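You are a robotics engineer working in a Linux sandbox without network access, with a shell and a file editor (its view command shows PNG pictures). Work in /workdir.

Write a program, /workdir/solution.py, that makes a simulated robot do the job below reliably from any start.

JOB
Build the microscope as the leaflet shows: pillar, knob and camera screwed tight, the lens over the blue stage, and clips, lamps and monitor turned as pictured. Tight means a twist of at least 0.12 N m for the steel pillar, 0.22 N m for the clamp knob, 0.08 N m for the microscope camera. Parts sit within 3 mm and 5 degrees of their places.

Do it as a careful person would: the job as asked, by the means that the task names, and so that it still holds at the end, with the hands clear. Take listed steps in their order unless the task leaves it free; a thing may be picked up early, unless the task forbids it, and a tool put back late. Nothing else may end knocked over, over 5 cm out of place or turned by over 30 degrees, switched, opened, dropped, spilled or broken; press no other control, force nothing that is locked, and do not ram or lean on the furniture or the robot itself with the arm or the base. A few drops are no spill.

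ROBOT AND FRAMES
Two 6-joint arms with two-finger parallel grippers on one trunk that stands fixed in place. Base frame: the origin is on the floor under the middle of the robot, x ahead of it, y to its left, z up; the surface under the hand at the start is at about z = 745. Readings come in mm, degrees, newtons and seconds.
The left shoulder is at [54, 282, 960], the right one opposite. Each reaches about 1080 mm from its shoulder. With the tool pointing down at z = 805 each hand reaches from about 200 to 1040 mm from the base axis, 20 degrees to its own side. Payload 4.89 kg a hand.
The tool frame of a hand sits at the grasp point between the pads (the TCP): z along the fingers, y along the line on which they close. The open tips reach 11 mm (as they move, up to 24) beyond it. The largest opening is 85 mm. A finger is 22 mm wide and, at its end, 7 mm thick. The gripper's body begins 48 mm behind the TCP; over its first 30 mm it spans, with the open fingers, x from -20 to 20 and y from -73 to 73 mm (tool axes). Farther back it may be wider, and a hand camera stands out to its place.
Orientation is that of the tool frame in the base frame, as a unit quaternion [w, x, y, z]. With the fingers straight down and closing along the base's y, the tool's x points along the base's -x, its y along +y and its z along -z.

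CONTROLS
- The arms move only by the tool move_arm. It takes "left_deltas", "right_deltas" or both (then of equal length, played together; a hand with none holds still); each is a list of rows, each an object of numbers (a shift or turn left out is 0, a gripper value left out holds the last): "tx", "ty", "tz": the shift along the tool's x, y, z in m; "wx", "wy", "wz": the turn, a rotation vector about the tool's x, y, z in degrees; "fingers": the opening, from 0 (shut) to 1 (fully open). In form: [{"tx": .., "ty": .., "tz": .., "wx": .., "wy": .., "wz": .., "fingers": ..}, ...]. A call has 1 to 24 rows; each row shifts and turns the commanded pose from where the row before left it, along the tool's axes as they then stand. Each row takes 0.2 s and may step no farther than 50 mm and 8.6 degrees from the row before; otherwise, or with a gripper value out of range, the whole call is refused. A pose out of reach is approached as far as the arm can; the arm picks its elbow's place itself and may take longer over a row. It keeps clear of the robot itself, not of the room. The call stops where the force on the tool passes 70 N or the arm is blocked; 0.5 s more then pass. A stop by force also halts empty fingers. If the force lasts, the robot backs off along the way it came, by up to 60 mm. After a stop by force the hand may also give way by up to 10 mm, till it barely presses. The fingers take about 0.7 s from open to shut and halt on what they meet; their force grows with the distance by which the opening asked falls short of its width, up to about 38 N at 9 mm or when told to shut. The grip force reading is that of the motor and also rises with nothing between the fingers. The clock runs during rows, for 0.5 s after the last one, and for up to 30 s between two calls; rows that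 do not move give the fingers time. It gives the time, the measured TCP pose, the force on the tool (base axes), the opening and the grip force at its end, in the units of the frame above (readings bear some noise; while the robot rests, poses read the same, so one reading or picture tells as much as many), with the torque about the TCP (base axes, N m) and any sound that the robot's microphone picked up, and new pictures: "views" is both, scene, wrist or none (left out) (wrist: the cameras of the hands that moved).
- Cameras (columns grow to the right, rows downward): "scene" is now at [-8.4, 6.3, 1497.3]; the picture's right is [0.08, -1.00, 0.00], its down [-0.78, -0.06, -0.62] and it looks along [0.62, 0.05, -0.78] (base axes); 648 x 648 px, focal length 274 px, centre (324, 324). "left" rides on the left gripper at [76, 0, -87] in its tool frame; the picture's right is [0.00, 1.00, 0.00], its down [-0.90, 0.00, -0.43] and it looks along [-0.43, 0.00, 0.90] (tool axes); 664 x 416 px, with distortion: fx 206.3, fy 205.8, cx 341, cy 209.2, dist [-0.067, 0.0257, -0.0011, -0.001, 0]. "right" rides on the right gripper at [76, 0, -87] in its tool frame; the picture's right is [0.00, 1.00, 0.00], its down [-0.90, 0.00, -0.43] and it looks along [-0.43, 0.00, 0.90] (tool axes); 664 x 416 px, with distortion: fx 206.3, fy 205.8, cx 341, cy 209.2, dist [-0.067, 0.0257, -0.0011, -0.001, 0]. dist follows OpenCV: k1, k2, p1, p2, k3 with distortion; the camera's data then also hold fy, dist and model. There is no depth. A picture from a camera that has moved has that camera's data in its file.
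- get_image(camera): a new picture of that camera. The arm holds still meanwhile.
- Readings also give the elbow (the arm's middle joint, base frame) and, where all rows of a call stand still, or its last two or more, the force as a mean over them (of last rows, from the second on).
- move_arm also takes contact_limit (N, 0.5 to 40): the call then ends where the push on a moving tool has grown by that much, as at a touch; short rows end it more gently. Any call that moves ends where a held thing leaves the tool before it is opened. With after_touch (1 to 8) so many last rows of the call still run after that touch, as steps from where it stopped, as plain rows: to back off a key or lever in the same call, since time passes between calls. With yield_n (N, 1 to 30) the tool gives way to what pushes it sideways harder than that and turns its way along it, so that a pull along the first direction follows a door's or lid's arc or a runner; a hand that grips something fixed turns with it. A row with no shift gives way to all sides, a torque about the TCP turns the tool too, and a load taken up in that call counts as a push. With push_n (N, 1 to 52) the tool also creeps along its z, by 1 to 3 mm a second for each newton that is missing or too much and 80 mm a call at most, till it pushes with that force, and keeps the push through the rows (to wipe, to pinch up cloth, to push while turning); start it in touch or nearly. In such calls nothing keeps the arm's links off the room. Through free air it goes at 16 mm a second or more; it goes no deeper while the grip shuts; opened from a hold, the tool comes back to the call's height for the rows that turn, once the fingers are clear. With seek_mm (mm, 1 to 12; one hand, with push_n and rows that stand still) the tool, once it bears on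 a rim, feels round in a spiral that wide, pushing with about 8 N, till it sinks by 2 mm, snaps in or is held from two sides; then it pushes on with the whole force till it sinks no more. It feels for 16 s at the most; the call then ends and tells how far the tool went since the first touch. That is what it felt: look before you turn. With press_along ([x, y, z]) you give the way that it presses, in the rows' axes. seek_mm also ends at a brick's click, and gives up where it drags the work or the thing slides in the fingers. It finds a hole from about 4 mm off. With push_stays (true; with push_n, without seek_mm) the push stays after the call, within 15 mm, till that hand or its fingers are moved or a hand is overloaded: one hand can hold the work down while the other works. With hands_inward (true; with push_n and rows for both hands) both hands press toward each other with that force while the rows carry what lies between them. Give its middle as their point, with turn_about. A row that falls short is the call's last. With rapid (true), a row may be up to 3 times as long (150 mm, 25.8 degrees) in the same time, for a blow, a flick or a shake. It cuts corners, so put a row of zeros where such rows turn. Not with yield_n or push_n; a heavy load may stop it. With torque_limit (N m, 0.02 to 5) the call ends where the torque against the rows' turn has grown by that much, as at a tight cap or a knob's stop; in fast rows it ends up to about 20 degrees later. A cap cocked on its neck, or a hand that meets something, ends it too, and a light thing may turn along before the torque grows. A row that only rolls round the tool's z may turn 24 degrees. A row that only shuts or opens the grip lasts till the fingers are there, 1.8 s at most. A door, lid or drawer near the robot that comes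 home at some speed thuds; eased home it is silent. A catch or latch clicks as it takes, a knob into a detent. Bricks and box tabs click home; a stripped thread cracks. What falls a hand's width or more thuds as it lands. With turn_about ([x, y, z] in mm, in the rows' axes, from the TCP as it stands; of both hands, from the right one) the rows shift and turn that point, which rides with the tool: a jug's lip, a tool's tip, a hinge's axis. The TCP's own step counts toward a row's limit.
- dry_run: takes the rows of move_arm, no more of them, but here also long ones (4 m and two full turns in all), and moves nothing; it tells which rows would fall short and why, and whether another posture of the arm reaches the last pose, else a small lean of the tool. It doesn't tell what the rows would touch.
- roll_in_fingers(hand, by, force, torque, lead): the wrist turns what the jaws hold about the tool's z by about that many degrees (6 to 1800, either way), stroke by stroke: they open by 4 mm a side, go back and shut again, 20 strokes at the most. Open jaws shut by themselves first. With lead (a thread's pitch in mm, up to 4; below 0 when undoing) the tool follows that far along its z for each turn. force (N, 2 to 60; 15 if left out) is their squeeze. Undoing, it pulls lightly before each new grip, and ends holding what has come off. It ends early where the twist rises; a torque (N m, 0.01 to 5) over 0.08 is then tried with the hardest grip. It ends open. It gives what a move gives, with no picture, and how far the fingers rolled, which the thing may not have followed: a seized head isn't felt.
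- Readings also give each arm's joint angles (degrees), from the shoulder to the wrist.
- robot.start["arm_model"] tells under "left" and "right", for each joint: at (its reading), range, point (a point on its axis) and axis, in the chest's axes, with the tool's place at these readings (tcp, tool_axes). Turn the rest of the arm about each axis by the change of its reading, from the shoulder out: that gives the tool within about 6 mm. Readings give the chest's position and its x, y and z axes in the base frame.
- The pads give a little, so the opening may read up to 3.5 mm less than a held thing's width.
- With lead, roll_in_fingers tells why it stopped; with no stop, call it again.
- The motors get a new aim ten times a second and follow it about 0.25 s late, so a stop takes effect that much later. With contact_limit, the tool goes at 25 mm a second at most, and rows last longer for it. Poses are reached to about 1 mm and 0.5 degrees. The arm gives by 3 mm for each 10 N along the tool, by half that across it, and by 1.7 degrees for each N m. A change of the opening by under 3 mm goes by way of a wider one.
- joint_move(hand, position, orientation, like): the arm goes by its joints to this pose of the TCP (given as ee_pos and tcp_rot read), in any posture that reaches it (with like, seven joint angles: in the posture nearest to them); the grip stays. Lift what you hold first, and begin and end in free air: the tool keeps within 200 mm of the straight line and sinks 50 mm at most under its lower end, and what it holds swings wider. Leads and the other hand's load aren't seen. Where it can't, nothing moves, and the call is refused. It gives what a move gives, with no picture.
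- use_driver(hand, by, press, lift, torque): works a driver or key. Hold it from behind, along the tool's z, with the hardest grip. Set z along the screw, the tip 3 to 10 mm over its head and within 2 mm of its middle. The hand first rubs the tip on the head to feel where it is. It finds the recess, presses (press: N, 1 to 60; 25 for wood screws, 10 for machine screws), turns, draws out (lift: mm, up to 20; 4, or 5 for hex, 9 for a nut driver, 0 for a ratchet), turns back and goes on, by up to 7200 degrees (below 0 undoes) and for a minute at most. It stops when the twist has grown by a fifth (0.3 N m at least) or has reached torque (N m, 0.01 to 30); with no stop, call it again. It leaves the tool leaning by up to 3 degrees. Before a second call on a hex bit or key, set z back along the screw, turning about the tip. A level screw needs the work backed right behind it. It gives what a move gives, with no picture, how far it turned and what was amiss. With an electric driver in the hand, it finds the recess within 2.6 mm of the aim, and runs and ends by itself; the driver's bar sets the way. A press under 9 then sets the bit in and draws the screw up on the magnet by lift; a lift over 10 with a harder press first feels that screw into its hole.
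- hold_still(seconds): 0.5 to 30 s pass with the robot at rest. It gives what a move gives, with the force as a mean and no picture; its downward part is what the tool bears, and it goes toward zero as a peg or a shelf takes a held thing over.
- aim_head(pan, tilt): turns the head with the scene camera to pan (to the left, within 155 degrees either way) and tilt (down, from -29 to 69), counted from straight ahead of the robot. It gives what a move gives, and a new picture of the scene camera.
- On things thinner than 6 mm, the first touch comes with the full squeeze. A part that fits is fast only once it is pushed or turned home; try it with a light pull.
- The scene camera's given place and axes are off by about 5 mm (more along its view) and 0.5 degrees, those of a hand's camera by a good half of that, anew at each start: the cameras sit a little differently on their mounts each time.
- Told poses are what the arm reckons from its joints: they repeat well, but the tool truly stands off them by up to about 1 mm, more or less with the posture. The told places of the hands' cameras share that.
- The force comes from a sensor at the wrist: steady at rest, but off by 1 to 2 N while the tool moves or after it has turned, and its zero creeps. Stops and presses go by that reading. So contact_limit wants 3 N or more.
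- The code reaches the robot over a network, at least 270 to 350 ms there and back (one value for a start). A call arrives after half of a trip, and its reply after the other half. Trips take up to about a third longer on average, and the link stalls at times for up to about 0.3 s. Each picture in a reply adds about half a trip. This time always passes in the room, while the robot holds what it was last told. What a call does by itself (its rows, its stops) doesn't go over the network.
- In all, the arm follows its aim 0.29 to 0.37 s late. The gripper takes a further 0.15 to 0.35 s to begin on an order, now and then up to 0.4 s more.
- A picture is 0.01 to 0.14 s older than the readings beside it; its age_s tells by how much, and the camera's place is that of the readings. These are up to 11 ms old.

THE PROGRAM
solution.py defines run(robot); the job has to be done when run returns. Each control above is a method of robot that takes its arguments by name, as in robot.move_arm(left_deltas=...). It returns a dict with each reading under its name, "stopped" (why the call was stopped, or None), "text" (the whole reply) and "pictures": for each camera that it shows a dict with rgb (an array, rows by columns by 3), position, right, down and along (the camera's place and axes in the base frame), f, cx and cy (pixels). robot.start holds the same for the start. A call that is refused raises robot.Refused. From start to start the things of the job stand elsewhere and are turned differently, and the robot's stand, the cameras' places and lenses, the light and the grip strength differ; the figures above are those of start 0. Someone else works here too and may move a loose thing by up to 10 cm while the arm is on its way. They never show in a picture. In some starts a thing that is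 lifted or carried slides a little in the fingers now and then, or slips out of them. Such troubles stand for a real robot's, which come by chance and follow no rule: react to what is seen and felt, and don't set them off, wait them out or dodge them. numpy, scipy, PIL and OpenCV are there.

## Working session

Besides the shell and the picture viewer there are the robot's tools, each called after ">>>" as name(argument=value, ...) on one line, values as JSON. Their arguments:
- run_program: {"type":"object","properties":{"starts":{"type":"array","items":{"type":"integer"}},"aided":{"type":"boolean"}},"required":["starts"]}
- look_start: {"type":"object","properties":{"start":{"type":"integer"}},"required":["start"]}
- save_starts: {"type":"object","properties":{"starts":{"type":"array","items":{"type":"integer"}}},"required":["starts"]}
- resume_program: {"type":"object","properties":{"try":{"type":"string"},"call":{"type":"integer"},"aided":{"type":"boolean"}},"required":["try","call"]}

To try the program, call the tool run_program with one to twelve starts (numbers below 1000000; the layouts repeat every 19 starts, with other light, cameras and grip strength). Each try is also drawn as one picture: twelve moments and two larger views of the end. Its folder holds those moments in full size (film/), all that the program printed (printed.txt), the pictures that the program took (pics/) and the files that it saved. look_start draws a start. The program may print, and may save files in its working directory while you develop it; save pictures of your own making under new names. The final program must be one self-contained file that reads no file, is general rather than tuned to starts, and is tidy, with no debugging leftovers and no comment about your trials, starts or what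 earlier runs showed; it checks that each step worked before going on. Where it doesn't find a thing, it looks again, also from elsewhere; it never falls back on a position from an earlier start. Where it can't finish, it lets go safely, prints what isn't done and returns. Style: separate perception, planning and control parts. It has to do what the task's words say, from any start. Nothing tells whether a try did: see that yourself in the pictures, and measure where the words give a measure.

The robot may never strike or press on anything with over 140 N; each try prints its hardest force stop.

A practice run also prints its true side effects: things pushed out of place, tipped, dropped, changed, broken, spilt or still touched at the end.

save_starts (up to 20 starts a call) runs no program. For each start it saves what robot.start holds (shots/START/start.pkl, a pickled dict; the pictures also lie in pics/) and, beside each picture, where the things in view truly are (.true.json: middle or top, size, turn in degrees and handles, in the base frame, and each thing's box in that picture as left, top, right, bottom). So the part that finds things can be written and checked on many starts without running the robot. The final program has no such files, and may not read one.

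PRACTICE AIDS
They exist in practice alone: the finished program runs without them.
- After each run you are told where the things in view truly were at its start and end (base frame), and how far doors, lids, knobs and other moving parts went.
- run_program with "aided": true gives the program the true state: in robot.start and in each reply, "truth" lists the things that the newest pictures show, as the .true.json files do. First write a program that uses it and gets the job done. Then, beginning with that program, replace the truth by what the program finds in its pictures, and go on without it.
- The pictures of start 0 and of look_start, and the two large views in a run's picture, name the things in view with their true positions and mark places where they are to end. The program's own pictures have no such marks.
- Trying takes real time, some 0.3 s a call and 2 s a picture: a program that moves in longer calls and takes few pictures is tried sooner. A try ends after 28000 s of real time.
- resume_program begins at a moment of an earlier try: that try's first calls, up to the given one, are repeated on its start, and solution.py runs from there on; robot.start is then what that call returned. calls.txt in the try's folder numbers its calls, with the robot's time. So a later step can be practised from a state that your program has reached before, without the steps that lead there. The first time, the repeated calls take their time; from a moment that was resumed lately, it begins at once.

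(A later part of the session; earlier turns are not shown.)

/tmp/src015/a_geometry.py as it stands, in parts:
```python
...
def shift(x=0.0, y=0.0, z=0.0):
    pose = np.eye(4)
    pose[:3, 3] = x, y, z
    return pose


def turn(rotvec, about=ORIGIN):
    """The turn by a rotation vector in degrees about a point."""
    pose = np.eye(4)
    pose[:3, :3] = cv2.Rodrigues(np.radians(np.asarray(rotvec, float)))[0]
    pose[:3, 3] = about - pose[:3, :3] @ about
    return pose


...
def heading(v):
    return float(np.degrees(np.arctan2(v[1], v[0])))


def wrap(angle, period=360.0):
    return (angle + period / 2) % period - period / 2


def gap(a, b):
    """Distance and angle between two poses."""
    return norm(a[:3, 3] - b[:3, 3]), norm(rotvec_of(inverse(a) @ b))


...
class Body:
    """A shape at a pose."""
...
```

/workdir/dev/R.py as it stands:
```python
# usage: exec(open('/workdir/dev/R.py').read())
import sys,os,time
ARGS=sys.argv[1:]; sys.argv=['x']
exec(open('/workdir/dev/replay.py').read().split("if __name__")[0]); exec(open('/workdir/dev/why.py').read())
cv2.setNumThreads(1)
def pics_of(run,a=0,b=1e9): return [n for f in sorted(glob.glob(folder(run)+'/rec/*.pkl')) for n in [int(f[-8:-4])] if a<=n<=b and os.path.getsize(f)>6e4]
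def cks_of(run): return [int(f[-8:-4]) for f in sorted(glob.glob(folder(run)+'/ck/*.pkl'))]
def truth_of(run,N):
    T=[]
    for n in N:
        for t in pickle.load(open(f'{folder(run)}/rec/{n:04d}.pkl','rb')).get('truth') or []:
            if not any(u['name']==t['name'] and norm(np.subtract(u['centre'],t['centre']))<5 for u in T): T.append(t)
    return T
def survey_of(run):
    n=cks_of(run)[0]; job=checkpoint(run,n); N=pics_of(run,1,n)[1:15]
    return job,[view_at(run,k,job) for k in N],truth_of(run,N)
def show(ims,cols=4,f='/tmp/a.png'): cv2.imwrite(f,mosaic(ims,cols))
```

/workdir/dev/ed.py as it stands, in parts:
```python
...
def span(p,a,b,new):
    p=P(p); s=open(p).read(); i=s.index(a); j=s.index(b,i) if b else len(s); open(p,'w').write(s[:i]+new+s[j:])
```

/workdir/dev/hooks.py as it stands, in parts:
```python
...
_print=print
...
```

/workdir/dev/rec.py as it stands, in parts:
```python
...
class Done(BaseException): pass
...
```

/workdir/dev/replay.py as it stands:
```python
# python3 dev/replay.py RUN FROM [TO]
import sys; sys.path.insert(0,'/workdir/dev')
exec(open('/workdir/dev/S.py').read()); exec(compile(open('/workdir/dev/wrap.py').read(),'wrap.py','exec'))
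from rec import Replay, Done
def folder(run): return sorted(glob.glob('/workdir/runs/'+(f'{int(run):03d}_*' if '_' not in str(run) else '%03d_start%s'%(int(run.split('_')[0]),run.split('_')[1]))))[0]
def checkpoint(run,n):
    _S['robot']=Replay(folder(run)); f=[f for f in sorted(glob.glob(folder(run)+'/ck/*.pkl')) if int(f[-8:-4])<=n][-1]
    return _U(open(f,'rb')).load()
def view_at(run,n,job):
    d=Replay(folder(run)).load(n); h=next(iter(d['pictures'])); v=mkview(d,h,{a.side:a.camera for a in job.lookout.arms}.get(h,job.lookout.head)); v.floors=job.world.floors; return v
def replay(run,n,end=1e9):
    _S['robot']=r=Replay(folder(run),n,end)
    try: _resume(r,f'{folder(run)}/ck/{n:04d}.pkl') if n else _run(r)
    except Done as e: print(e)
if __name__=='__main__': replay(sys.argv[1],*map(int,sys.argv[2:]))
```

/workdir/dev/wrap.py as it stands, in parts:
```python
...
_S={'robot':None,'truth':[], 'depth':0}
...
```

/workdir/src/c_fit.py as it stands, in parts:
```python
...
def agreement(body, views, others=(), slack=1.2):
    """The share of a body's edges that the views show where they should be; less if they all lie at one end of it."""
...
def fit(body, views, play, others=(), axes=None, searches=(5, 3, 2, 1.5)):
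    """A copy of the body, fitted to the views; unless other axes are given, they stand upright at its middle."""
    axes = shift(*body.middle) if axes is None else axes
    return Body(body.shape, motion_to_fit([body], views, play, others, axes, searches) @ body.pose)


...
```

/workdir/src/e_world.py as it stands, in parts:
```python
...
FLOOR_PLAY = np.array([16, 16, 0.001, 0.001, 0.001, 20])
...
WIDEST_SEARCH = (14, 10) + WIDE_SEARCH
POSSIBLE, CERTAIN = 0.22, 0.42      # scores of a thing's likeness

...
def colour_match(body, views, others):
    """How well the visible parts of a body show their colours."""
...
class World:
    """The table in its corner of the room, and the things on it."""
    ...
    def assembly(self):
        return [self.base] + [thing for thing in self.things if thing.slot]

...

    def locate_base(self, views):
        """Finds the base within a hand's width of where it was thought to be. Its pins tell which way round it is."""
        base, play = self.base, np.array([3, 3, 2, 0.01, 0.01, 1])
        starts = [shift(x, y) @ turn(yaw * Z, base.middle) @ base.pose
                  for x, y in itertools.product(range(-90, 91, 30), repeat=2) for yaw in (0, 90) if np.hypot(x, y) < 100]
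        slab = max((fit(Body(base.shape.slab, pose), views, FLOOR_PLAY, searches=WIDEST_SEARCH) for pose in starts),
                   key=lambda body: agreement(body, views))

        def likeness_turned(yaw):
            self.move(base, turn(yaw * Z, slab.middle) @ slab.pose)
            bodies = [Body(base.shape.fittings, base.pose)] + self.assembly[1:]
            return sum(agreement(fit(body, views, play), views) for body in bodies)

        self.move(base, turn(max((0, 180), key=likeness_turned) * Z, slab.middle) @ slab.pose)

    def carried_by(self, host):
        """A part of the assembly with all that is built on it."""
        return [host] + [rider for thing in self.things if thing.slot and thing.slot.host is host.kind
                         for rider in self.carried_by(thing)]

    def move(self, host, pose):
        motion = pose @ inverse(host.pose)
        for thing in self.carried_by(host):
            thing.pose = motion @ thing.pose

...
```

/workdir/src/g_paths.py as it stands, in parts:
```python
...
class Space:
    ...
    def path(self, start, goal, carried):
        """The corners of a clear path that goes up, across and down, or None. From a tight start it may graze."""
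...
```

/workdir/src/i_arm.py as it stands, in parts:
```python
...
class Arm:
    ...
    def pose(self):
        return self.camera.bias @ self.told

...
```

>>> run_program(starts=[65,69,71,73,75,57,58,62], aided=true)

```text
start 65: the program ran to its end; ended at 2843 s after 794 calls; force stops 0; side effects: none; picture: runs/019_start65/film.png
truly, at the start (base frame, mm): microscope base middle [585.0, -18.0, 764.0], turned -96.0 degrees; stage plate middle [557.0, 271.0, 766.0], turned -91.0 degrees; stage clip middle [542.0, 89.0, 765.0], turned 179.0 degrees; spot lamp middle [483.0, 329.0, 758.0], turned -153.0 degrees; stage clip middle [883.0, 182.0, 754.0], turned 123.0 degrees; spot lamp middle [656.0, 319.0, 759.0], turned -4.0 degrees; spacer sleeve middle [754.0, -82.0, 790.0], turned -177.0 degrees; focus arm middle [809.0, -432.0, 779.0], turned -145.0 degrees; brass washer middle [555.0, 166.0, 764.0], turned -91.0 degrees; zoom lens middle [488.0, -212.0, 791.0], turned -155.0 degrees; small monitor middle [758.0, 222.0, 814.0], turned -91.0 degrees; steel pillar middle [799.0, -242.0, 828.0], turned -92.0 degrees; clamp knob middle [631.0, -193.0, 760.0], turned -153.0 degrees; microscope camera middle [610.0, -262.0, 778.0], turned 11.0 degrees; parts board middle [699.0, -324.0, 756.0], turned -92.0 degrees; peg board middle [648.0, 214.0, 759.0], turned -91.0 degrees
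truly, at the end (base frame, mm): microscope base middle [585.0, -18.0, 764.0], turned -96.0 degrees; stage plate middle [561.0, -16.0, 767.0], turned -118.0 degrees; stage clip middle [542.0, 89.0, 765.0], turned 179.0 degrees; spot lamp middle [483.0, 329.0, 758.0], turned -153.0 degrees; stage clip middle [565.0, 21.0, 773.0], turned -96.0 degrees; spot lamp middle [656.0, 319.0, 759.0], turned -4.0 degrees; spacer sleeve middle [754.0, -82.0, 790.0], turned -177.0 degrees; focus arm middle [809.0, -432.0, 779.0], turned -145.0 degrees; brass washer middle [555.0, 166.0, 764.0], turned -91.0 degrees; zoom lens middle [488.0, -212.0, 791.0], turned -155.0 degrees; small monitor middle [758.0, 222.0, 814.0], turned -91.0 degrees; steel pillar middle [799.0, -242.0, 828.0], turned -92.0 degrees; clamp knob middle [631.0, -193.0, 760.0], turned -153.0 degrees; microscope camera middle [610.0, -262.0, 778.0], turned 11.0 degrees; peg board middle [648.0, 214.0, 759.0], turned -91.0 degrees; parts board middle [699.0, -324.0, 756.0], turned -92.0 degrees
Not done: the stage clip is not in its place.
END calls 795 pictures 304 real 1791 cpu 561 mem 324

start 69: the program ran to its end; ended at 4075 s after 936 calls; force stops 0; side effects: none; picture: runs/019_start69/film.png
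truly, at the start (base frame, mm): microscope base middle [503.0, 39.0, 764.0], turned -1.0 degrees; stage plate middle [347.0, 365.0, 766.0], turned -94.0 degrees; stage clip middle [326.0, 109.0, 754.0], turned -72.0 degrees; spot lamp middle [347.0, 466.0, 753.0], turned 32.0 degrees; stage clip middle [502.0, 505.0, 754.0], turned 123.0 degrees; spot lamp middle [431.0, 444.0, 760.0], turned 171.0 degrees; spacer sleeve middle [296.0, -97.0, 790.0], turned -21.0 degrees; focus arm middle [408.0, -270.0, 775.0], turned -19.0 degrees; brass washer middle [340.0, 261.0, 764.0], turned -94.0 degrees; zoom lens middle [598.0, -260.0, 801.0], turned 144.0 degrees; small monitor middle [545.0, 307.0, 814.0], turned -94.0 degrees; steel pillar middle [569.0, -137.0, 828.0], turned -92.0 degrees; clamp knob middle [420.0, -419.0, 754.0], turned -141.0 degrees; microscope camera middle [479.0, -109.0, 778.0], turned -86.0 degrees; microscope leaflet middle [756.0, 27.0, 878.0], turned -90.0 degrees; parts board middle [469.0, -219.0, 756.0], turned -92.0 degrees
truly, at the end (base frame, mm): microscope base middle [503.0, 39.0, 764.0], turned -1.0 degrees; stage plate middle [503.0, 15.0, 767.0], turned -139.0 degrees; stage clip middle [465.0, 16.0, 773.0], turned -2.0 degrees; spot lamp middle [450.0, 60.0, 803.0], turned -38.0 degrees; stage clip middle [540.0, 14.0, 773.0], turned 178.0 degrees; spot lamp middle [558.0, 57.0, 803.0], turned -143.0 degrees; spacer sleeve middle [505.0, 115.0, 817.0], turned -13.0 degrees; focus arm middle [534.0, 62.0, 881.0], turned -1.0 degrees; brass washer middle [505.0, 116.0, 903.0], turned -106.0 degrees; zoom lens middle [503.0, 16.0, 870.0], turned -124.0 degrees; small monitor middle [583.0, 114.0, 935.0], turned 0.0 degrees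; clamp knob middle [505.0, 115.0, 914.0], turned -104.0 degrees; microscope camera middle [503.0, 16.0, 934.0], turned -14.0 degrees; peg board middle [435.0, 304.0, 759.0], turned -94.0 degrees; parts board middle [469.0, -219.0, 756.0], turned -92.0 degrees
END calls 937 pictures 191 real 2347 cpu 198 mem 297

start 71: the program ran to its end; ended at 2863 s after 741 calls; force stops 0; side effects: none; picture: runs/019_start71/film.png
truly, at the start (base frame, mm): microscope base middle [513.0, -77.0, 764.0], turned 173.0 degrees; stage plate middle [370.0, 270.0, 766.0], turned -90.0 degrees; stage clip middle [466.0, 88.0, 756.0], turned 77.0 degrees; spot lamp middle [281.0, 95.0, 753.0], turned -100.0 degrees; stage clip middle [711.0, 238.0, 754.0], turned -115.0 degrees; spot lamp middle [482.0, 169.0, 763.0], turned 41.0 degrees; spacer sleeve middle [359.0, -221.0, 800.0], turned -59.0 degrees; focus arm middle [395.0, -427.0, 775.0], turned -143.0 degrees; brass washer middle [370.0, 165.0, 764.0], turned -90.0 degrees; zoom lens middle [648.0, -385.0, 791.0], turned 28.0 degrees; small monitor middle [572.0, 225.0, 814.0], turned -90.0 degrees; steel pillar middle [560.0, -240.0, 828.0], turned -90.0 degrees; clamp knob middle [331.0, 19.0, 754.0], turned 62.0 degrees; microscope camera middle [328.0, -97.0, 768.0], turned -86.0 degrees; peg board middle [462.0, 215.0, 759.0], turned -90.0 degrees; parts board middle [463.0, -325.0, 756.0], turned -90.0 degrees
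truly, at the end (base frame, mm): microscope base middle [513.0, -77.0, 764.0], turned 173.0 degrees; stage plate middle [516.0, -54.0, 767.0], turned -115.0 degrees; stage clip middle [478.0, -49.0, 773.0], turned -8.0 degrees; spot lamp middle [457.0, -90.0, 803.0], turned 30.0 degrees; stage clip middle [553.0, -59.0, 773.0], turned 173.0 degrees; spot lamp middle [564.0, -102.0, 803.0], turned 134.0 degrees; spacer sleeve middle [503.0, -152.0, 817.0], turned -48.0 degrees; focus arm middle [479.0, -97.0, 881.0], turned 173.0 degrees; brass washer middle [503.0, -153.0, 903.0], turned -113.0 degrees; zoom lens middle [515.0, -54.0, 870.0], turned -16.0 degrees; small monitor middle [426.0, -143.0, 935.0], turned 173.0 degrees; steel pillar middle [503.0, -153.0, 845.0], turned -74.0 degrees; clamp knob middle [503.0, -153.0, 914.0], turned 43.0 degrees; microscope camera middle [515.0, -54.0, 935.0], turned 178.0 degrees; parts board middle [463.0, -325.0, 756.0], turned -90.0 degrees; peg board middle [462.0, 215.0, 759.0], turned -90.0 degrees
END calls 742 pictures 164 real 1691 cpu 198 mem 317

start 73: the program ran to its end; ended at 731 s after 230 calls; force stops 0; side effects: ms lamp1 is still touched; picture: runs/019_start73/film.png
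truly, at the start (base frame, mm): microscope base middle [623.0, 3.0, 764.0], turned 88.0 degrees; stage plate middle [464.0, 366.0, 766.0], turned -93.0 degrees; stage clip middle [510.0, 454.0, 754.0], turned -26.0 degrees; spot lamp middle [575.0, 201.0, 759.0], turned 31.0 degrees; stage clip middle [482.0, 99.0, 754.0], turned -62.0 degrees; spot lamp middle [401.0, 176.0, 759.0], turned -45.0 degrees; spacer sleeve middle [740.0, -233.0, 790.0], turned 124.0 degrees; focus arm middle [565.0, -228.0, 775.0], turned -91.0 degrees; brass washer middle [459.0, 261.0, 764.0], turned -93.0 degrees; zoom lens middle [820.0, -297.0, 791.0], turned 52.0 degrees; small monitor middle [663.0, 311.0, 814.0], turned -93.0 degrees; steel pillar middle [660.0, -140.0, 828.0], turned -90.0 degrees; clamp knob middle [427.0, 87.0, 754.0], turned -11.0 degrees; microscope camera middle [662.0, -410.0, 768.0], turned -127.0 degrees; parts board middle [563.0, -225.0, 756.0], turned -90.0 degrees; microscope leaflet middle [857.0, 99.0, 878.0], turned -90.0 degrees
truly, at the end (base frame, mm): microscope base middle [623.0, 3.0, 764.0], turned 88.0 degrees; stage plate middle [648.0, 2.0, 767.0], turned -125.0 degrees; stage clip middle [649.0, 40.0, 773.0], turned -92.0 degrees; spot lamp middle [602.0, -50.0, 803.0], turned 51.0 degrees; stage clip middle [646.0, -35.0, 773.0], turned 86.0 degrees; spot lamp middle [606.0, 60.0, 867.0], turned -44.0 degrees; spacer sleeve middle [740.0, -233.0, 790.0], turned 124.0 degrees; focus arm middle [565.0, -228.0, 775.0], turned -91.0 degrees; brass washer middle [459.0, 261.0, 764.0], turned -93.0 degrees; zoom lens middle [820.0, -297.0, 791.0], turned 52.0 degrees; small monitor middle [664.0, 311.0, 814.0], turned -93.0 degrees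; steel pillar middle [660.0, -140.0, 828.0], turned -90.0 degrees; clamp knob middle [427.0, 87.0, 754.0], turned -11.0 degrees; microscope camera middle [662.0, -410.0, 768.0], turned -127.0 degrees; microscope leaflet middle [857.0, 99.0, 878.0], turned -90.0 degrees; peg board middle [554.0, 307.0, 759.0], turned -93.0 degrees
Not done: the spot lamp is not in its place.
END calls 231 pictures 51 real 543 cpu 77 mem 296

start 75: the program ran to its end; ended at 808 s after 294 calls; force stops 0; side effects: none; picture: runs/019_start75/film.png
truly, at the start (base frame, mm): microscope base middle [615.0, -44.0, 764.0], turned -56.0 degrees; stage plate middle [478.0, 277.0, 766.0], turned -90.0 degrees; stage clip middle [605.0, 311.0, 764.0], turned -101.0 degrees; spot lamp middle [393.0, 264.0, 753.0], turned -62.0 degrees; stage clip middle [489.0, 411.0, 754.0], turned 79.0 degrees; spot lamp middle [392.0, 168.0, 753.0], turned 176.0 degrees; spacer sleeve middle [481.0, -231.0, 800.0], turned 170.0 degrees; focus arm middle [465.0, -416.0, 775.0], turned -101.0 degrees; brass washer middle [478.0, 172.0, 764.0], turned -90.0 degrees; zoom lens middle [612.0, -509.0, 791.0], turned 105.0 degrees; small monitor middle [680.0, 233.0, 814.0], turned -90.0 degrees; steel pillar middle [641.0, -226.0, 828.0], turned -87.0 degrees; clamp knob middle [436.0, 50.0, 754.0], turned 91.0 degrees; microscope camera middle [676.0, -379.0, 778.0], turned 149.0 degrees; parts board middle [549.0, -316.0, 756.0], turned -87.0 degrees; peg board middle [570.0, 222.0, 759.0], turned -90.0 degrees
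truly, at the end (base frame, mm): microscope base middle [615.0, -44.0, 764.0], turned -56.0 degrees; stage plate middle [492.0, 305.0, 764.0], turned -94.0 degrees; stage clip middle [605.0, 311.0, 764.0], turned -101.0 degrees; spot lamp middle [423.0, -98.0, 753.0], turned -60.0 degrees; stage clip middle [489.0, 411.0, 754.0], turned 79.0 degrees; spot lamp middle [392.0, 168.0, 753.0], turned 176.0 degrees; spacer sleeve middle [481.0, -231.0, 800.0], turned 170.0 degrees; focus arm middle [465.0, -416.0, 775.0], turned -101.0 degrees; brass washer middle [478.0, 172.0, 764.0], turned -90.0 degrees; zoom lens middle [612.0, -509.0, 791.0], turned 105.0 degrees; small monitor middle [680.0, 233.0, 814.0], turned -90.0 degrees; steel pillar middle [641.0, -226.0, 828.0], turned -87.0 degrees; clamp knob middle [436.0, 50.0, 754.0], turned 91.0 degrees; microscope camera middle [676.0, -379.0, 778.0], turned 149.0 degrees; peg board middle [570.0, 222.0, 759.0], turned -90.0 degrees; parts board middle [549.0, -316.0, 756.0], turned -87.0 degrees
Not done: the stage plate is not in its place.
END calls 295 pictures 70 real 595 cpu 103 mem 299

start 57: the program ran to its end; ended at 3250 s after 983 calls; force stops 0; side effects: none; picture: runs/019_start57/film.png
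truly, at the start (base frame, mm): microscope base middle [422.0, 20.0, 764.0], turned 95.0 degrees; stage plate middle [370.0, 370.0, 766.0], turned -90.0 degrees; stage clip middle [394.0, 164.0, 754.0], turned -58.0 degrees; spot lamp middle [375.0, 480.0, 753.0], turned -110.0 degrees; stage clip middle [531.0, 511.0, 754.0], turned 78.0 degrees; spot lamp middle [434.0, 430.0, 762.0], turned -109.0 degrees; spacer sleeve middle [749.0, -257.0, 790.0], turned 70.0 degrees; focus arm middle [432.0, -298.0, 775.0], turned 33.0 degrees; brass washer middle [370.0, 265.0, 764.0], turned -90.0 degrees; zoom lens middle [601.0, 50.0, 791.0], turned 62.0 degrees; small monitor middle [572.0, 325.0, 814.0], turned -90.0 degrees; steel pillar middle [560.0, -140.0, 828.0], turned -90.0 degrees; clamp knob middle [306.0, -240.0, 754.0], turned 84.0 degrees; microscope camera middle [647.0, -199.0, 767.0], turned 100.0 degrees; parts board middle [462.0, -225.0, 756.0], turned -90.0 degrees; microscope leaflet middle [769.0, 50.0, 878.0], turned -90.0 degrees
truly, at the end (base frame, mm): microscope base middle [422.0, 20.0, 764.0], turned 95.0 degrees; stage plate middle [446.0, 22.0, 767.0], turned -132.0 degrees; stage clip middle [449.0, -15.0, 773.0], turned 95.0 degrees; spot lamp middle [408.0, -35.0, 803.0], turned 57.0 degrees; stage clip middle [443.0, 59.0, 773.0], turned -84.0 degrees; spot lamp middle [398.0, 72.0, 803.0], turned -46.0 degrees; spacer sleeve middle [346.0, 13.0, 817.0], turned 111.0 degrees; focus arm middle [396.0, 48.0, 881.0], turned 94.0 degrees; brass washer middle [346.0, 14.0, 903.0], turned -117.0 degrees; zoom lens middle [445.0, 22.0, 870.0], turned 4.0 degrees; small monitor middle [340.0, 92.0, 935.0], turned 95.0 degrees; steel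 pillar middle [346.0, 13.0, 845.0], turned -55.0 degrees; clamp knob middle [346.0, 13.0, 914.0], turned 97.0 degrees; microscope camera middle [445.0, 22.0, 934.0], turned -174.0 degrees; parts board middle [463.0, -225.0, 756.0], turned -90.0 degrees; peg board middle [462.0, 315.0, 759.0], turned -90.0 degrees
END calls 984 pictures 210 real 1798 cpu 199 mem 296

start 58: the program ran to its end; ended at 1513 s after 423 calls; force stops 0; side effects: none; picture: runs/019_start58/film.png
truly, at the start (base frame, mm): microscope base middle [595.0, 34.0, 764.0], turned -95.0 degrees; stage plate middle [520.0, 320.0, 766.0], turned -90.0 degrees; stage clip middle [730.0, 435.0, 754.0], turned -136.0 degrees; spot lamp middle [584.0, 398.0, 758.0], turned -145.0 degrees; stage clip middle [441.0, 238.0, 754.0], turned -166.0 degrees; spot lamp middle [789.0, 247.0, 753.0], turned -76.0 degrees; spacer sleeve middle [533.0, -121.0, 790.0], turned 18.0 degrees; focus arm middle [510.0, -361.0, 775.0], turned -69.0 degrees; brass washer middle [520.0, 215.0, 764.0], turned -90.0 degrees; zoom lens middle [765.0, -323.0, 766.0], turned 91.0 degrees; small monitor middle [722.0, 275.0, 814.0], turned -90.0 degrees; steel pillar middle [671.0, -223.0, 828.0], turned -93.0 degrees; clamp knob middle [448.0, 112.0, 754.0], turned 167.0 degrees; microscope camera middle [623.0, -128.0, 768.0], turned -116.0 degrees; parts board middle [569.0, -303.0, 756.0], turned -93.0 degrees; peg board middle [613.0, 265.0, 759.0], turned -90.0 degrees
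truly, at the end (base frame, mm): microscope base middle [595.0, 34.0, 764.0], turned -95.0 degrees; stage plate middle [533.0, 333.0, 766.0], turned -89.0 degrees; stage clip middle [730.0, 435.0, 754.0], turned -136.0 degrees; spot lamp middle [576.0, 417.0, 753.0], turned -90.0 degrees; stage clip middle [441.0, 238.0, 754.0], turned -166.0 degrees; spot lamp middle [789.0, 247.0, 753.0], turned -76.0 degrees; spacer sleeve middle [533.0, -121.0, 790.0], turned 18.0 degrees; focus arm middle [510.0, -361.0, 775.0], turned -69.0 degrees; brass washer middle [520.0, 215.0, 764.0], turned -90.0 degrees; zoom lens middle [765.0, -323.0, 766.0], turned 91.0 degrees; small monitor middle [722.0, 275.0, 814.0], turned -90.0 degrees; steel pillar middle [671.0, -223.0, 828.0], turned -93.0 degrees; clamp knob middle [448.0, 112.0, 754.0], turned 167.0 degrees; microscope camera middle [623.0, -128.0, 768.0], turned -116.0 degrees; parts board middle [569.0, -303.0, 756.0], turned -93.0 degrees; peg board middle [613.0, 265.0, 759.0], turned -90.0 degrees
Not done: the stage plate is not in its place.
END calls 424 pictures 113 real 1208 cpu 444 mem 312

start 62: the program ran to its end; ended at 1342 s after 409 calls; force stops 0; side effects: none; picture: runs/019_start62/film.png
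truly, at the start (base frame, mm): microscope base middle [516.0, -29.0, 764.0], turned -97.0 degrees; stage plate middle [450.0, 270.0, 766.0], turned -94.0 degrees; stage clip middle [661.0, 308.0, 764.0], turned 173.0 degrees; spot lamp middle [734.0, 153.0, 753.0], turned -159.0 degrees; stage clip middle [432.0, 110.0, 764.0], turned 3.0 degrees; spot lamp middle [697.0, 241.0, 760.0], turned 88.0 degrees; spacer sleeve middle [662.0, 45.0, 790.0], turned 180.0 degrees; focus arm middle [470.0, -441.0, 775.0], turned -117.0 degrees; brass washer middle [444.0, 165.0, 764.0], turned -94.0 degrees; zoom lens middle [692.0, -145.0, 791.0], turned -118.0 degrees; small monitor middle [649.0, 212.0, 814.0], turned -94.0 degrees; steel pillar middle [660.0, -240.0, 828.0], turned -90.0 degrees; clamp knob middle [404.0, -221.0, 754.0], turned -5.0 degrees; microscope camera middle [743.0, -297.0, 768.0], turned 101.0 degrees; peg board middle [539.0, 209.0, 759.0], turned -94.0 degrees; parts board middle [563.0, -325.0, 756.0], turned -90.0 degrees
truly, at the end (base frame, mm): microscope base middle [516.0, -29.0, 764.0], turned -97.0 degrees; stage plate middle [492.0, -26.0, 767.0], turned 77.0 degrees; stage clip middle [494.0, 1.0, 773.0], turned -103.0 degrees; spot lamp middle [734.0, 153.0, 753.0], turned -159.0 degrees; stage clip middle [432.0, 110.0, 764.0], turned 3.0 degrees; spot lamp middle [698.0, 241.0, 760.0], turned 87.0 degrees; spacer sleeve middle [662.0, 45.0, 790.0], turned 180.0 degrees; focus arm middle [470.0, -441.0, 775.0], turned -117.0 degrees; brass washer middle [444.0, 165.0, 764.0], turned -94.0 degrees; zoom lens middle [692.0, -145.0, 791.0], turned -118.0 degrees; small monitor middle [649.0, 212.0, 814.0], turned -94.0 degrees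; steel pillar middle [660.0, -240.0, 828.0], turned -90.0 degrees; clamp knob middle [404.0, -221.0, 754.0], turned -5.0 degrees; microscope camera middle [743.0, -297.0, 768.0], turned 101.0 degrees; parts board middle [563.0, -325.0, 756.0], turned -90.0 degrees; peg board middle [539.0, 209.0, 759.0], turned -94.0 degrees
Not done: the stage clip is not in its place.
END calls 410 pictures 113 real 1018 cpu 282 mem 334
```

```bash
cd /workdir; f(){ echo "--- $1"; awk -v a=$2 '$1>=a' runs/019_start$1/trace.txt | grep -v -E 'track base|plan none|Not done' | cut -c1-$4 | head -$3; }; f 75 38 26 130; f 58 38 22 130; f 73 170 30 130
```

```text
--- 75
  42 examine  microscope camera sc0.43 tilt84 err[ 1.  -0.6  4.8] truetilt0 dyaw-0.4
  47 examine  zoom lens sc0.46 tilt0 err[ 0.1 -0.6  0.2] truetilt0
  53 examine  spot lamp sc0.47 tilt90 err[1.9 0.5 0.5] truetilt90
  58 examine  stage plate sc0.60 tilt2 err[0.7 0.8 2.9] truetilt0
  60 plan left lean0 w57 costs 0.8 0.0 0.0 open 69 69 0.2s
  63 confirm  stage plate sc0.70 tilt2 err[0.6 0.9 3. ] truetilt0 [-0.1 0. 0.1 0. -0. 0. ]
  68 pinch 57 44.2 [-1.2 -0.6  8.1]
  69 !! Mishap: the fingers did not close on the stage plate as they should.
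  70 ==  stage plate cpu81
  72   MOVED stage plate [-4.  6.  0.] yaw -1.0 tilt 0 0
  75 examine  stage plate sc0.57 tilt3 err[1.5 0.7 2.8] truetilt0
  77 plan left lean0 w57 costs 0.8 0.0 0.0 open 69 69 0.1s
  81 confirm  stage plate sc0.72 tilt3 err[1.5 0.5 2.7] truetilt0 [-0.1 -0.2 -0.1 -0. 0. -0. ]
  86 pinch 57 45.1 [-0.4 -0.2  9.9]
  87 !! Mishap: the fingers did not close on the stage plate as they should.
  88 ==  stage plate cpu82
  93 examine  stage plate sc0.62 tilt2 err[1.3 0.7 2.9] truetilt0
  95 plan left lean0 w57 costs 0.8 0.0 0.0 open 69 69 0.3s
  99 confirm  stage plate sc0.72 tilt2 err[1.1 0.7 2.8] truetilt0 [-0.1 -0. -0. 0. -0. 0. ]
 104 pinch 57 45.1 [-0.8 -2.3  6.7]
 105 !! Mishap: the fingers did not close on the stage plate as they should.
 106 ==  stage plate cpu84
 106 MAKE ROOM
 108   MOVED stage plate [0. 3. 0.] yaw 1.0 tilt 0 0
 111 examine  spot lamp sc0.50 tilt90 err[1.9 0.6 0.5] truetilt90
 113 plan left lean90 w16 costs 0.5 0.0 0.0 open 28 28 1.0s
--- 58
  42 examine  zoom lens sc0.44 tilt85 err[ 1.3 -0.3  1.2] truetilt85
  49 examine  spot lamp sc0.50 tilt102 err[-0.1 -1.   2.9] truetilt104
  54 examine  stage clip sc0.28 tilt157 err[ 41.2 114.6   1.5] truetilt0 dyaw76.1
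  54 stock  stage clip sc0.30 tilt0 err[42.2 88.9 10.2] truetilt0 dyaw-103.3; missing []
  58 examine  stage clip sc0.31 tilt0 err[41.3 81.   0.1] truetilt0 dyaw75.7
  58 stock  stage clip sc0.27 tilt0 err[41.8 66.5  9.7] truetilt0 dyaw-103.5; missing []
  63 examine  stage clip sc0.28 tilt180 err[42.8 68.2 -0.6] truetilt0 dyaw76.1
  71 stock  stage clip sc0.29 tilt0 err[42.  43.8 -0.6] truetilt0 dyaw75.7; missing []
  76 examine  stage clip sc0.28 tilt17 err[42.8 43.2  7. ] truetilt0 dyaw75.0
  76 stock  stage clip sc0.29 tilt0 err[ 42.  -61.5  -0.3] truetilt0 dyaw-103.9; missing []
  81 examine  stage clip sc0.26 tilt0 err[ 42.3 -61.9  10. ] truetilt0 dyaw-103.3
  81 stock  stage clip sc0.30 tilt0 err[42.2 22.1 -0.2] truetilt0 dyaw75.9; missing []
  86 examine  stage clip sc0.27 tilt12 err[42.5 23.4  6.8] truetilt0 dyaw76.5
  96 stock  stage clip sc0.28 tilt0 err[ 42.2 -37.9  -0.1] truetilt0 dyaw-103.6; missing []
 102 examine  stage clip sc0.25 tilt0 err[ 41.7 -36.   -0.5] truetilt0 dyaw-103.1
 102 stock  stage clip sc0.26 tilt0 err[42.4 -6.2 10. ] truetilt0 dyaw-103.7; missing []
 107 examine  stage clip sc0.28 tilt0 err[43.  -9.8 -0. ] truetilt0 dyaw-104.1
 107 stock  stage clip sc0.26 tilt0 err[ 42.6 -46.9   9.9] truetilt0 dyaw-103.4; missing []
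 112 examine  stage clip sc0.27 tilt0 err[ 43.2 -44.   -0.1] truetilt0 dyaw-103.5
 121 stock  stage clip sc0.24 tilt180 err[42.5  8.5 -0.1] truetilt0 dyaw75.6; missing []
 126 examine  stage clip sc0.25 tilt180 err[42.6 12.9 -0.6] truetilt0 dyaw-104.8
 126 stock missing ['stage clip']
--- 73
 173 seated  spot lamp sc0.59 tilt2 err[-0.1 -0.9 -1.2] truetilt2 dyaw-0.5 off seat [ -0.2 -0.1 -0.5 -1.3 1.7 -10.7]
 173 swivel 10.8
 175 plan right lean0 w16 costs 0.4 0.0 0.0 open 28 28 0.1s
 179   track spot lamp 0.67 [-0.3 -0. -0. -0.1 0.2 0. ]
 184 pinch 16 16.8 [ 0.1 -0.4  0.1]
 189   MOVED spot lamp [-2.  2.  0.] yaw 12.0 tilt 2 2
 192 seated  spot lamp sc0.61 tilt3 err[-0.1 -0.8 -1.7] truetilt2 dyaw0.3 off seat [-0.5 -0.3 -1.2 -1.3 2.3 2. ]
 192 ==  spot lamp cpu61
 199 examine  spot lamp sc0.53 tilt102 err[-1.1 -0.4 -0.7] truetilt105
 201 plan left lean45 w16 costs 1.3 0.0 0.0 open 28 28 0.4s
 206 confirm  spot lamp sc0.64 tilt102 err[-1.1 -0.4 -0.7] truetilt105 [-0.1 -0. -0. -0. 0. 0.1]
 211 pinch 16 16.8 [-0.2  0.2  0.2]
 215   in hand 0.61 [ 0.3 -0.5 0.4 -3.9 1.5 -3.9]
 215 !! Mishap: the spot lamp slid in the fingers.
 216 ==  spot lamp cpu64
 216 UNLOAD
 216 set down
 216 !! Mishap: there is no clear path.
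 217 ==  spot lamp cpu65
 217 UNLOAD
 217 set down
 217 !! Mishap: there is no clear path.
 218 ==  spot lamp cpu66
 218 UNLOAD
 218 set down
 218 !! Mishap: there is no clear path.
 219 ==  spot lamp cpu66
 219 UNLOAD
 219 set down
 219 !! Mishap: there is no clear path.
```

```bash
cd /workdir && for s in 75 58 62 65 73 57 69 71; do echo $s; grep -E 'calib|track base' runs/019_start$s/trace.txt | head -4 | cut -c1-100| tr '\n' ' '; echo; done; awk '$1>126' runs/019_start58/trace.txt | grep -E 'plate' | head -8 | cut -c1-120
```

```text
75
  18 calib [ 1.8 -1.8 -1.9 0.1 -0.4 0.3] [609.7   1.6 742.2] -146.3   18   track base 0.30 [-0. -0. -0. -0. 0. 0.]   35 calib [-0.3 -0.9 -7.4 0.1 0.2 -0. ] [608.2   1.3 743.9] -145.9   35   track base 0.32 [ 0.1 0. -0.2 0. 0. 0.4] 
58
  18 calib [-2.1 -1.6 -2. 0.5 0.4 -0.1] [573.6  27.6 741.5] -4.7   18   track base 0.34 [-0.1 -0.1 -0.1 -0. -0. -0. ]   35 calib [-6.3 4.9 -7.6 0. 0. 0.4] [573.6  27.8 744.9] -5.0   35   track base 0.35 [-0.1 0.1 -0.2 -0. -0. -0.3] 
62
  18 calib [-1.3 -0.7 4.7 0.1 0.2 -0.1] [496.1 -34.2 741.5] -7.2   18   track base 0.37 [-0. 0. 0. -0. -0. 0.]   35 calib [ 2.3 0.8 2.2 -0. 0.2 -0.1] [498.8 -32.4 746.3] -7.0   35   track base 0.35 [ 0.1 -0.1 0.1 -0. 0. 0.3] 
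65
  18 calib [-1.5 -3.9 2.6 -0.1 -0.3 -0.2] [561.  -17.3 742.4] -96.4   18   track base 0.71 [-0. -0. -0. 0. 0. 0.]   36 calib [ 1.2 -1.3 2.9 0.3 0.3 -0.3] [559.8 -15.9 743.8] -96.1   36   track base 0.71 [ 0. 0.1 0. 0. -0. 0.2] 
73
  18 calib [-1.5 1.4 5.8 0. -0.3 0.1] [646.6   1.4 741.9] 87.4   18   track base 0.73 [-0. -0. 0. -0. -0. -0.]   35 calib [-2.7 2. 1.2 0.3 -0.2 0.1] [646.6   2.  744.5] 87.5   35   track base 0.72 [ 0. -0. -0. -0. -0. 0.1] 
57
  18 calib [-1.5 -2.5 -0.9 0. -0.1 0.2] [445.   23.  742.7] 95.1   18   track base 0.72 [-0. -0.1 -0.1 0. -0. 0. ]   36 calib [ 1.8 -1.3 -0.3 -0.1 0.2 -0.5] [445.4  22.6 744.7] 95.2   36   track base 0.69 [ 0. -0. -0. -0. -0. 0.1] 
69
  18 calib [-0.5 -0.9 2. -0. -0.2 0.1] [503.2  14.5 742.6] -1.5   18   track base 0.73 [-0. -0. -0. -0. 0. -0.]   35 calib [ 0.6 1.6 2.7 -0. -0. 0. ] [502.7  15.6 744.2] -1.4   35   track base 0.74 [-0. -0. 0.1 -0. 0. 0.1] 
71
  18 calib [ 0.8 -2.1 6. 0. -0.1 0.3] [515.4 -53.9 742.2] 172.9   18   track base 0.71 [-0. -0. -0. 0. -0. 0.]   36 calib [-2.4 2.7 -5.6 -0. 0.3 -0.3] [516.  -52.8 743.9] 173.1   36   track base 0.73 [-0. 0. -0. 0. -0. 0.2] 
 143 examine  stage plate sc0.61 tilt9 err[-2.3 -0.5  3.4] truetilt0
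 150 ==  stage plate cpu406
 155 examine  stage plate sc0.50 tilt5 err[-1.3 -1.2  3.5] truetilt0
 161 confirm  stage plate sc0.69 tilt5 err[-0.9 -1.4  3.3] truetilt0 [ 0.4 -0.2 -0.2 -0. 0. 0. ]
 167 !! Mishap: the fingers did not close on the stage plate as they should.
 168 ==  stage plate cpu407
 173 examine  stage plate sc0.59 tilt10 err[-1.3 -1.5  4. ] truetilt0
 178 confirm  stage plate sc0.45 tilt10 err[-1.4 -1.5  4. ] truetilt0 [-0.1 -0.1 0. -0. 0. 0. ]
```

```bash
cd /workdir && export OMP_NUM_THREADS=1 && python3 - <<'E'
import sys; sys.path.insert(0,'/workdir/dev'); from ed import *
span('e','    def locate_base','    def carried_by','''    def locate_base(self, views):
        """Finds the base within a hand's width of where it was thought to be, by its outline and then by its pins."""
        base, play, poses = self.base, np.array([3, 3, 2, 0.01, 0.01, 1]), []
        for x, y, yaw in itertools.product(range(-90, 91, 30), range(-90, 91, 30), (0, 90)):
            start = Body(base.shape.slab, shift(x, y) @ turn(yaw * Z, base.middle) @ base.pose)
            if np.hypot(x, y) < 100:
                slab = fit(start, views, FLOOR_PLAY, searches=WIDEST_SEARCH)
                if colour_match(slab, views, ()) > 0.3 and all(max(gap(slab.pose, pose)) > 3 for pose in poses):
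                    poses += [slab.pose, turn(180 * Z, slab.middle) @ slab.pose]

        def likeness(pose):
            self.move(base, pose)
            bodies = [Body(base.shape.fittings, pose), Body(base.shape.slab, pose), *self.assembly[1:]]
            return sum(agreement(fit(body, views, play), views) for body in bodies)

        self.move(base, max(poses, key=likeness, default=base.pose))

''')
E
cat > dev/t_base.py <<'E'
exec(open('/workdir/dev/R.py').read())
_say=lambda *a:0
_lb=World.locate_base
def lb(w,views):
    t0=time.time(); m0=w.base.middle; sc=[]
    global max
    def max(*a,**k):
        import builtins
        if 'key' in k and k['key'].__name__=='likeness':
            sc.extend(k['key'](p) for p in a[0]); return a[0][int(np.argmax(sc))]
        return builtins.max(*a,**k)
    _lb(w,views)
    T=[t for t in _S['robot'].truth if t['name'].endswith('base')][0]
    _print(run,'first',(m0-T['centre'])[:2].round(),'err',(w.base.middle-T['centre'])[:2],'%.1f'%wrap(heading(w.base.pose[:3,0])-T['yaw']),len(sc),['%.2f'%s for s in sorted(sc)[::-1][:3]],'col %.2f'%colour_match(Body(w.base.shape.slab,w.base.pose),views,()),'%.0fs'%(time.time()-t0),flush=True)
    raise Done('')
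World.locate_base=lb
def print(*a): pass
for run in ARGS: replay(run,0)
E
python3 dev/t_base.py 19_75 19_58 2>&1 | tail -5
```

```text
                        ~~~~~^^^^^^^^
  File "/workdir/src/d_search.py", line 66, in tones
    rgb = (rgb + np.float32(3)) / view.camera.table_colour.astype(np.float32)
                                  ^^^^^^^^^^^^^^^^^^^^^^^^^^^^^^^
AttributeError: 'NoneType' object has no attribute 'astype'
```

```bash
cd /workdir && export OMP_NUM_THREADS=1 && python3 - <<'E'
import sys; sys.path.insert(0,'/workdir/dev'); from ed import *
span('e','        for x, y, yaw in itertools.product(range(-90','        def likeness(pose)','''        starts = [shift(x, y) @ turn(yaw * Z, base.middle) @ base.pose
                  for x, y in itertools.product(range(-90, 91, 30), repeat=2) for yaw in (0, 90) if np.hypot(x, y) < 100]
        slabs = [fit(Body(base.shape.slab, pose), views, FLOOR_PLAY, searches=WIDEST_SEARCH) for pose in starts]
        for slab in sorted(slabs, key=lambda body: -agreement(body, views, slack=2.5)):
            if len(poses) < 30 and all(max(gap(slab.pose, pose)) > 3 for pose in poses):
                poses += [slab.pose, turn(180 * Z, slab.middle) @ slab.pose]

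''')
sub('e',', key=likeness, default=base.pose))',', key=likeness))')
E
R=$(ls runs | grep -E '^01[12569]' | sed -E 's/0*([0-9]+)_start/\1_/'); echo $R | tr ' ' '\n' | xargs -n 21 -P 2 python3 dev/t_base.py 2>&1 | tail -45
```

```text
Traceback (most recent call last):
  File "/workdir/dev/t_base.py", line 18, in <module>
    for run in ARGS: replay(run,0)
                     ~~~~~~^^^^^^^
  File "<string>", line 13, in replay
  File "/workdir/src/l_job.py", line 167, in run
    Job(robot).do()
    ~~~~~~~~~~~~~^^
  File "/workdir/src/l_job.py", line 157, in do
    if all(self.complete(slot) or self.fault(slot) == MISTURNED for slot in work_order()):
       ~~~^^^^^^^^^^^^^^^^^^^^^^^^^^^^^^^^^^^^^^^^^^^^^^^^^^^^^^^^^^^^^^^^^^^^^^^^^^^^^^^
  File "/workdir/src/l_job.py", line 157, in <genexpr>
    if all(self.complete(slot) or self.fault(slot) == MISTURNED for slot in work_order()):
           ~~~~~~~~~~~~~^^^^^^
  File "wrap.py", line 35, in g
  File "/workdir/src/l_job.py", line 125, in complete
    if self.advance(slot):
       ~~~~~~~~~~~~^^^^^^
  File "wrap.py", line 35, in g
  File "/workdir/src/l_job.py", line 91, in advance
    self.fetch(slot)
    ~~~~~~~~~~^^^^^^
  File "/workdir/src/l_job.py", line 53, in fetch
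    self.lookout.survey()
    ~~~~~~~~~~~~~~~~~~~^^
  File "wrap.py", line 35, in g
  File "/workdir/src/j_lookout.py", line 96, in survey
    world.locate_base(own[-3:])
    ~~~~~~~~~~~~~~~~~^^^^^^^^^^
  File "/workdir/dev/t_base.py", line 14, in lb
    _print(run,'first',(m0-T['centre'])[:2].round(),'err',(w.base.middle-T['centre'])[:2],'%.1f'%wrap(heading(w.base.pose[:3,0])-T['yaw']),len(sc),['%.2f'%s for s in sorted(sc)[::-1][:3]],'col %.2f'%colour_match(Body(w.base.shape.slab,w.base.pose),views,()),'%.0fs'%(time.time()-t0),flush=True)
                                                                                                                                                                                                       ~~~~~~~~~~~~^^^^^^^^^^^^^^^^^^^^^^^^^^^^^^^^^^^^^^^^^^^^^^
  File "/workdir/src/e_world.py", line 79, in colour_match
    match = np.concatenate([colour_at(view, solid.colour, points, others) for view in views] + [[0.4] * 2]).mean()
                            ~~~~~~~~~^^^^^^^^^^^^^^^^^^^^^^^^^^^^^^^^^^^^
  File "/workdir/src/e_world.py", line 69, in colour_at
    return sample(colours_of(view)[colour], view.project(points)[None])[0][view.sees(points, others)] / 255
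                  ~~~~~~~~~~^^^^^^
  File "/workdir/src/d_search.py", line 71, in colours_of
    light, cool, tint = tones(smooth)
                        ~~~~~^^^^^^^^
  File "/workdir/src/d_search.py", line 66, in tones
    rgb = (rgb + np.float32(3)) / view.camera.table_colour.astype(np.float32)
                                  ^^^^^^^^^^^^^^^^^^^^^^^^^^^^^^^
AttributeError: 'NoneType' object has no attribute 'astype'
```

```bash
cd /workdir && export OMP_NUM_THREADS=1 && sed -i "s/'col %.2f'%colour_match(Body(w.base.shape.slab,w.base.pose),views,()),//" dev/t_base.py
R=$(ls runs | grep -E '^01[569]' | sed -E 's/0*([0-9]+)_start/\1_/'); echo $R | tr ' ' '\n' | xargs -n 12 -P 2 python3 dev/t_base.py 2>&1 | tail -25
```

```text
15_38 first [-2.  2.] err [-1.   1.5] 0.6 30 ['0.95', '0.70', '0.62'] 17s
16_53 first [6. 0.] err [-1.7  0.2] 0.3 30 ['1.07', '0.79', '0.60'] 17s
16_54 first [22. -1.] err [ 2.  -2.8] -0.6 30 ['1.01', '0.70', '0.55'] 15s
15_39 first [7. 3.] err [-0.4 -1.3] 0.0 30 ['0.91', '0.67', '0.66'] 16s
16_55 first [14.  1.] err [0.8 2.3] -0.1 30 ['0.98', '0.69', '0.66'] 14s
15_40 first [14.  4.] err [ 0.7 -2.1] -0.5 30 ['1.11', '0.82', '0.64'] 15s
15_41 first [13.  2.] err [-1.7  1. ] -0.5 30 ['0.67', '0.52', '0.51'] 14s
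16_56 first [  5. -10.] err [-0.4 -0.1] 0.5 30 ['1.01', '0.74', '0.58'] 15s
15_42 first [5. 3.] err [ 2.3 -1.5] 0.7 30 ['0.75', '0.72', '0.59'] 17s
19_57 first [ 8. -2.] err [0.1 3.3] 0.4 30 ['0.97', '0.70', '0.63'] 17s
15_43 first [ 8. -1.] err [-0.3  1. ] 0.0 30 ['0.96', '0.72', '0.55'] 16s
19_58 first [21. -1.] err [-1.2  1.2] 0.1 30 ['0.84', '0.62', '0.58'] 17s
19_62 first [  9. -14.] err [ 2.5 -2.6] -0.3 30 ['0.99', '0.98', '0.75'] 14s
15_44 first [ 5. -7.] err [ 2.9 -1.7] -0.0 30 ['0.81', '0.72', '0.60'] 15s
15_45 first [16. -9.] err [-0.6 -0.2] 0.3 30 ['1.24', '0.91', '0.65'] 16s
19_65 first [ 9. -4.] err [ 1.3 -0.1] -0.5 30 ['0.86', '0.60', '0.59'] 17s
16_47 first [20. -6.] err [1.  1.9] 0.1 30 ['0.91', '0.72', '0.70'] 15s
19_69 first [14. -2.] err [ 0.6 -0.2] -0.4 30 ['1.11', '0.83', '0.63'] 17s
16_48 first [3. 7.] err [2.3 2.9] 0.1 30 ['0.93', '0.73', '0.55'] 14s
19_71 first [12. -1.] err [-2.5  0.7] 0.2 30 ['1.29', '0.96', '0.75'] 15s
16_49 first [-0. -8.] err [3.2 4.9] 0.6 30 ['0.69', '0.68', '0.55'] 17s
19_73 first [12.  1.] err [-1.1  0.6] -0.4 30 ['0.89', '0.74', '0.60'] 16s
16_51 first [10.  2.] err [0.8 0.1] -0.0 30 ['0.88', '0.88', '0.70'] 17s
19_75 first [11.  1.] err [-0.9  0.9] 0.0 30 ['1.23', '0.89', '0.70'] 18s
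```

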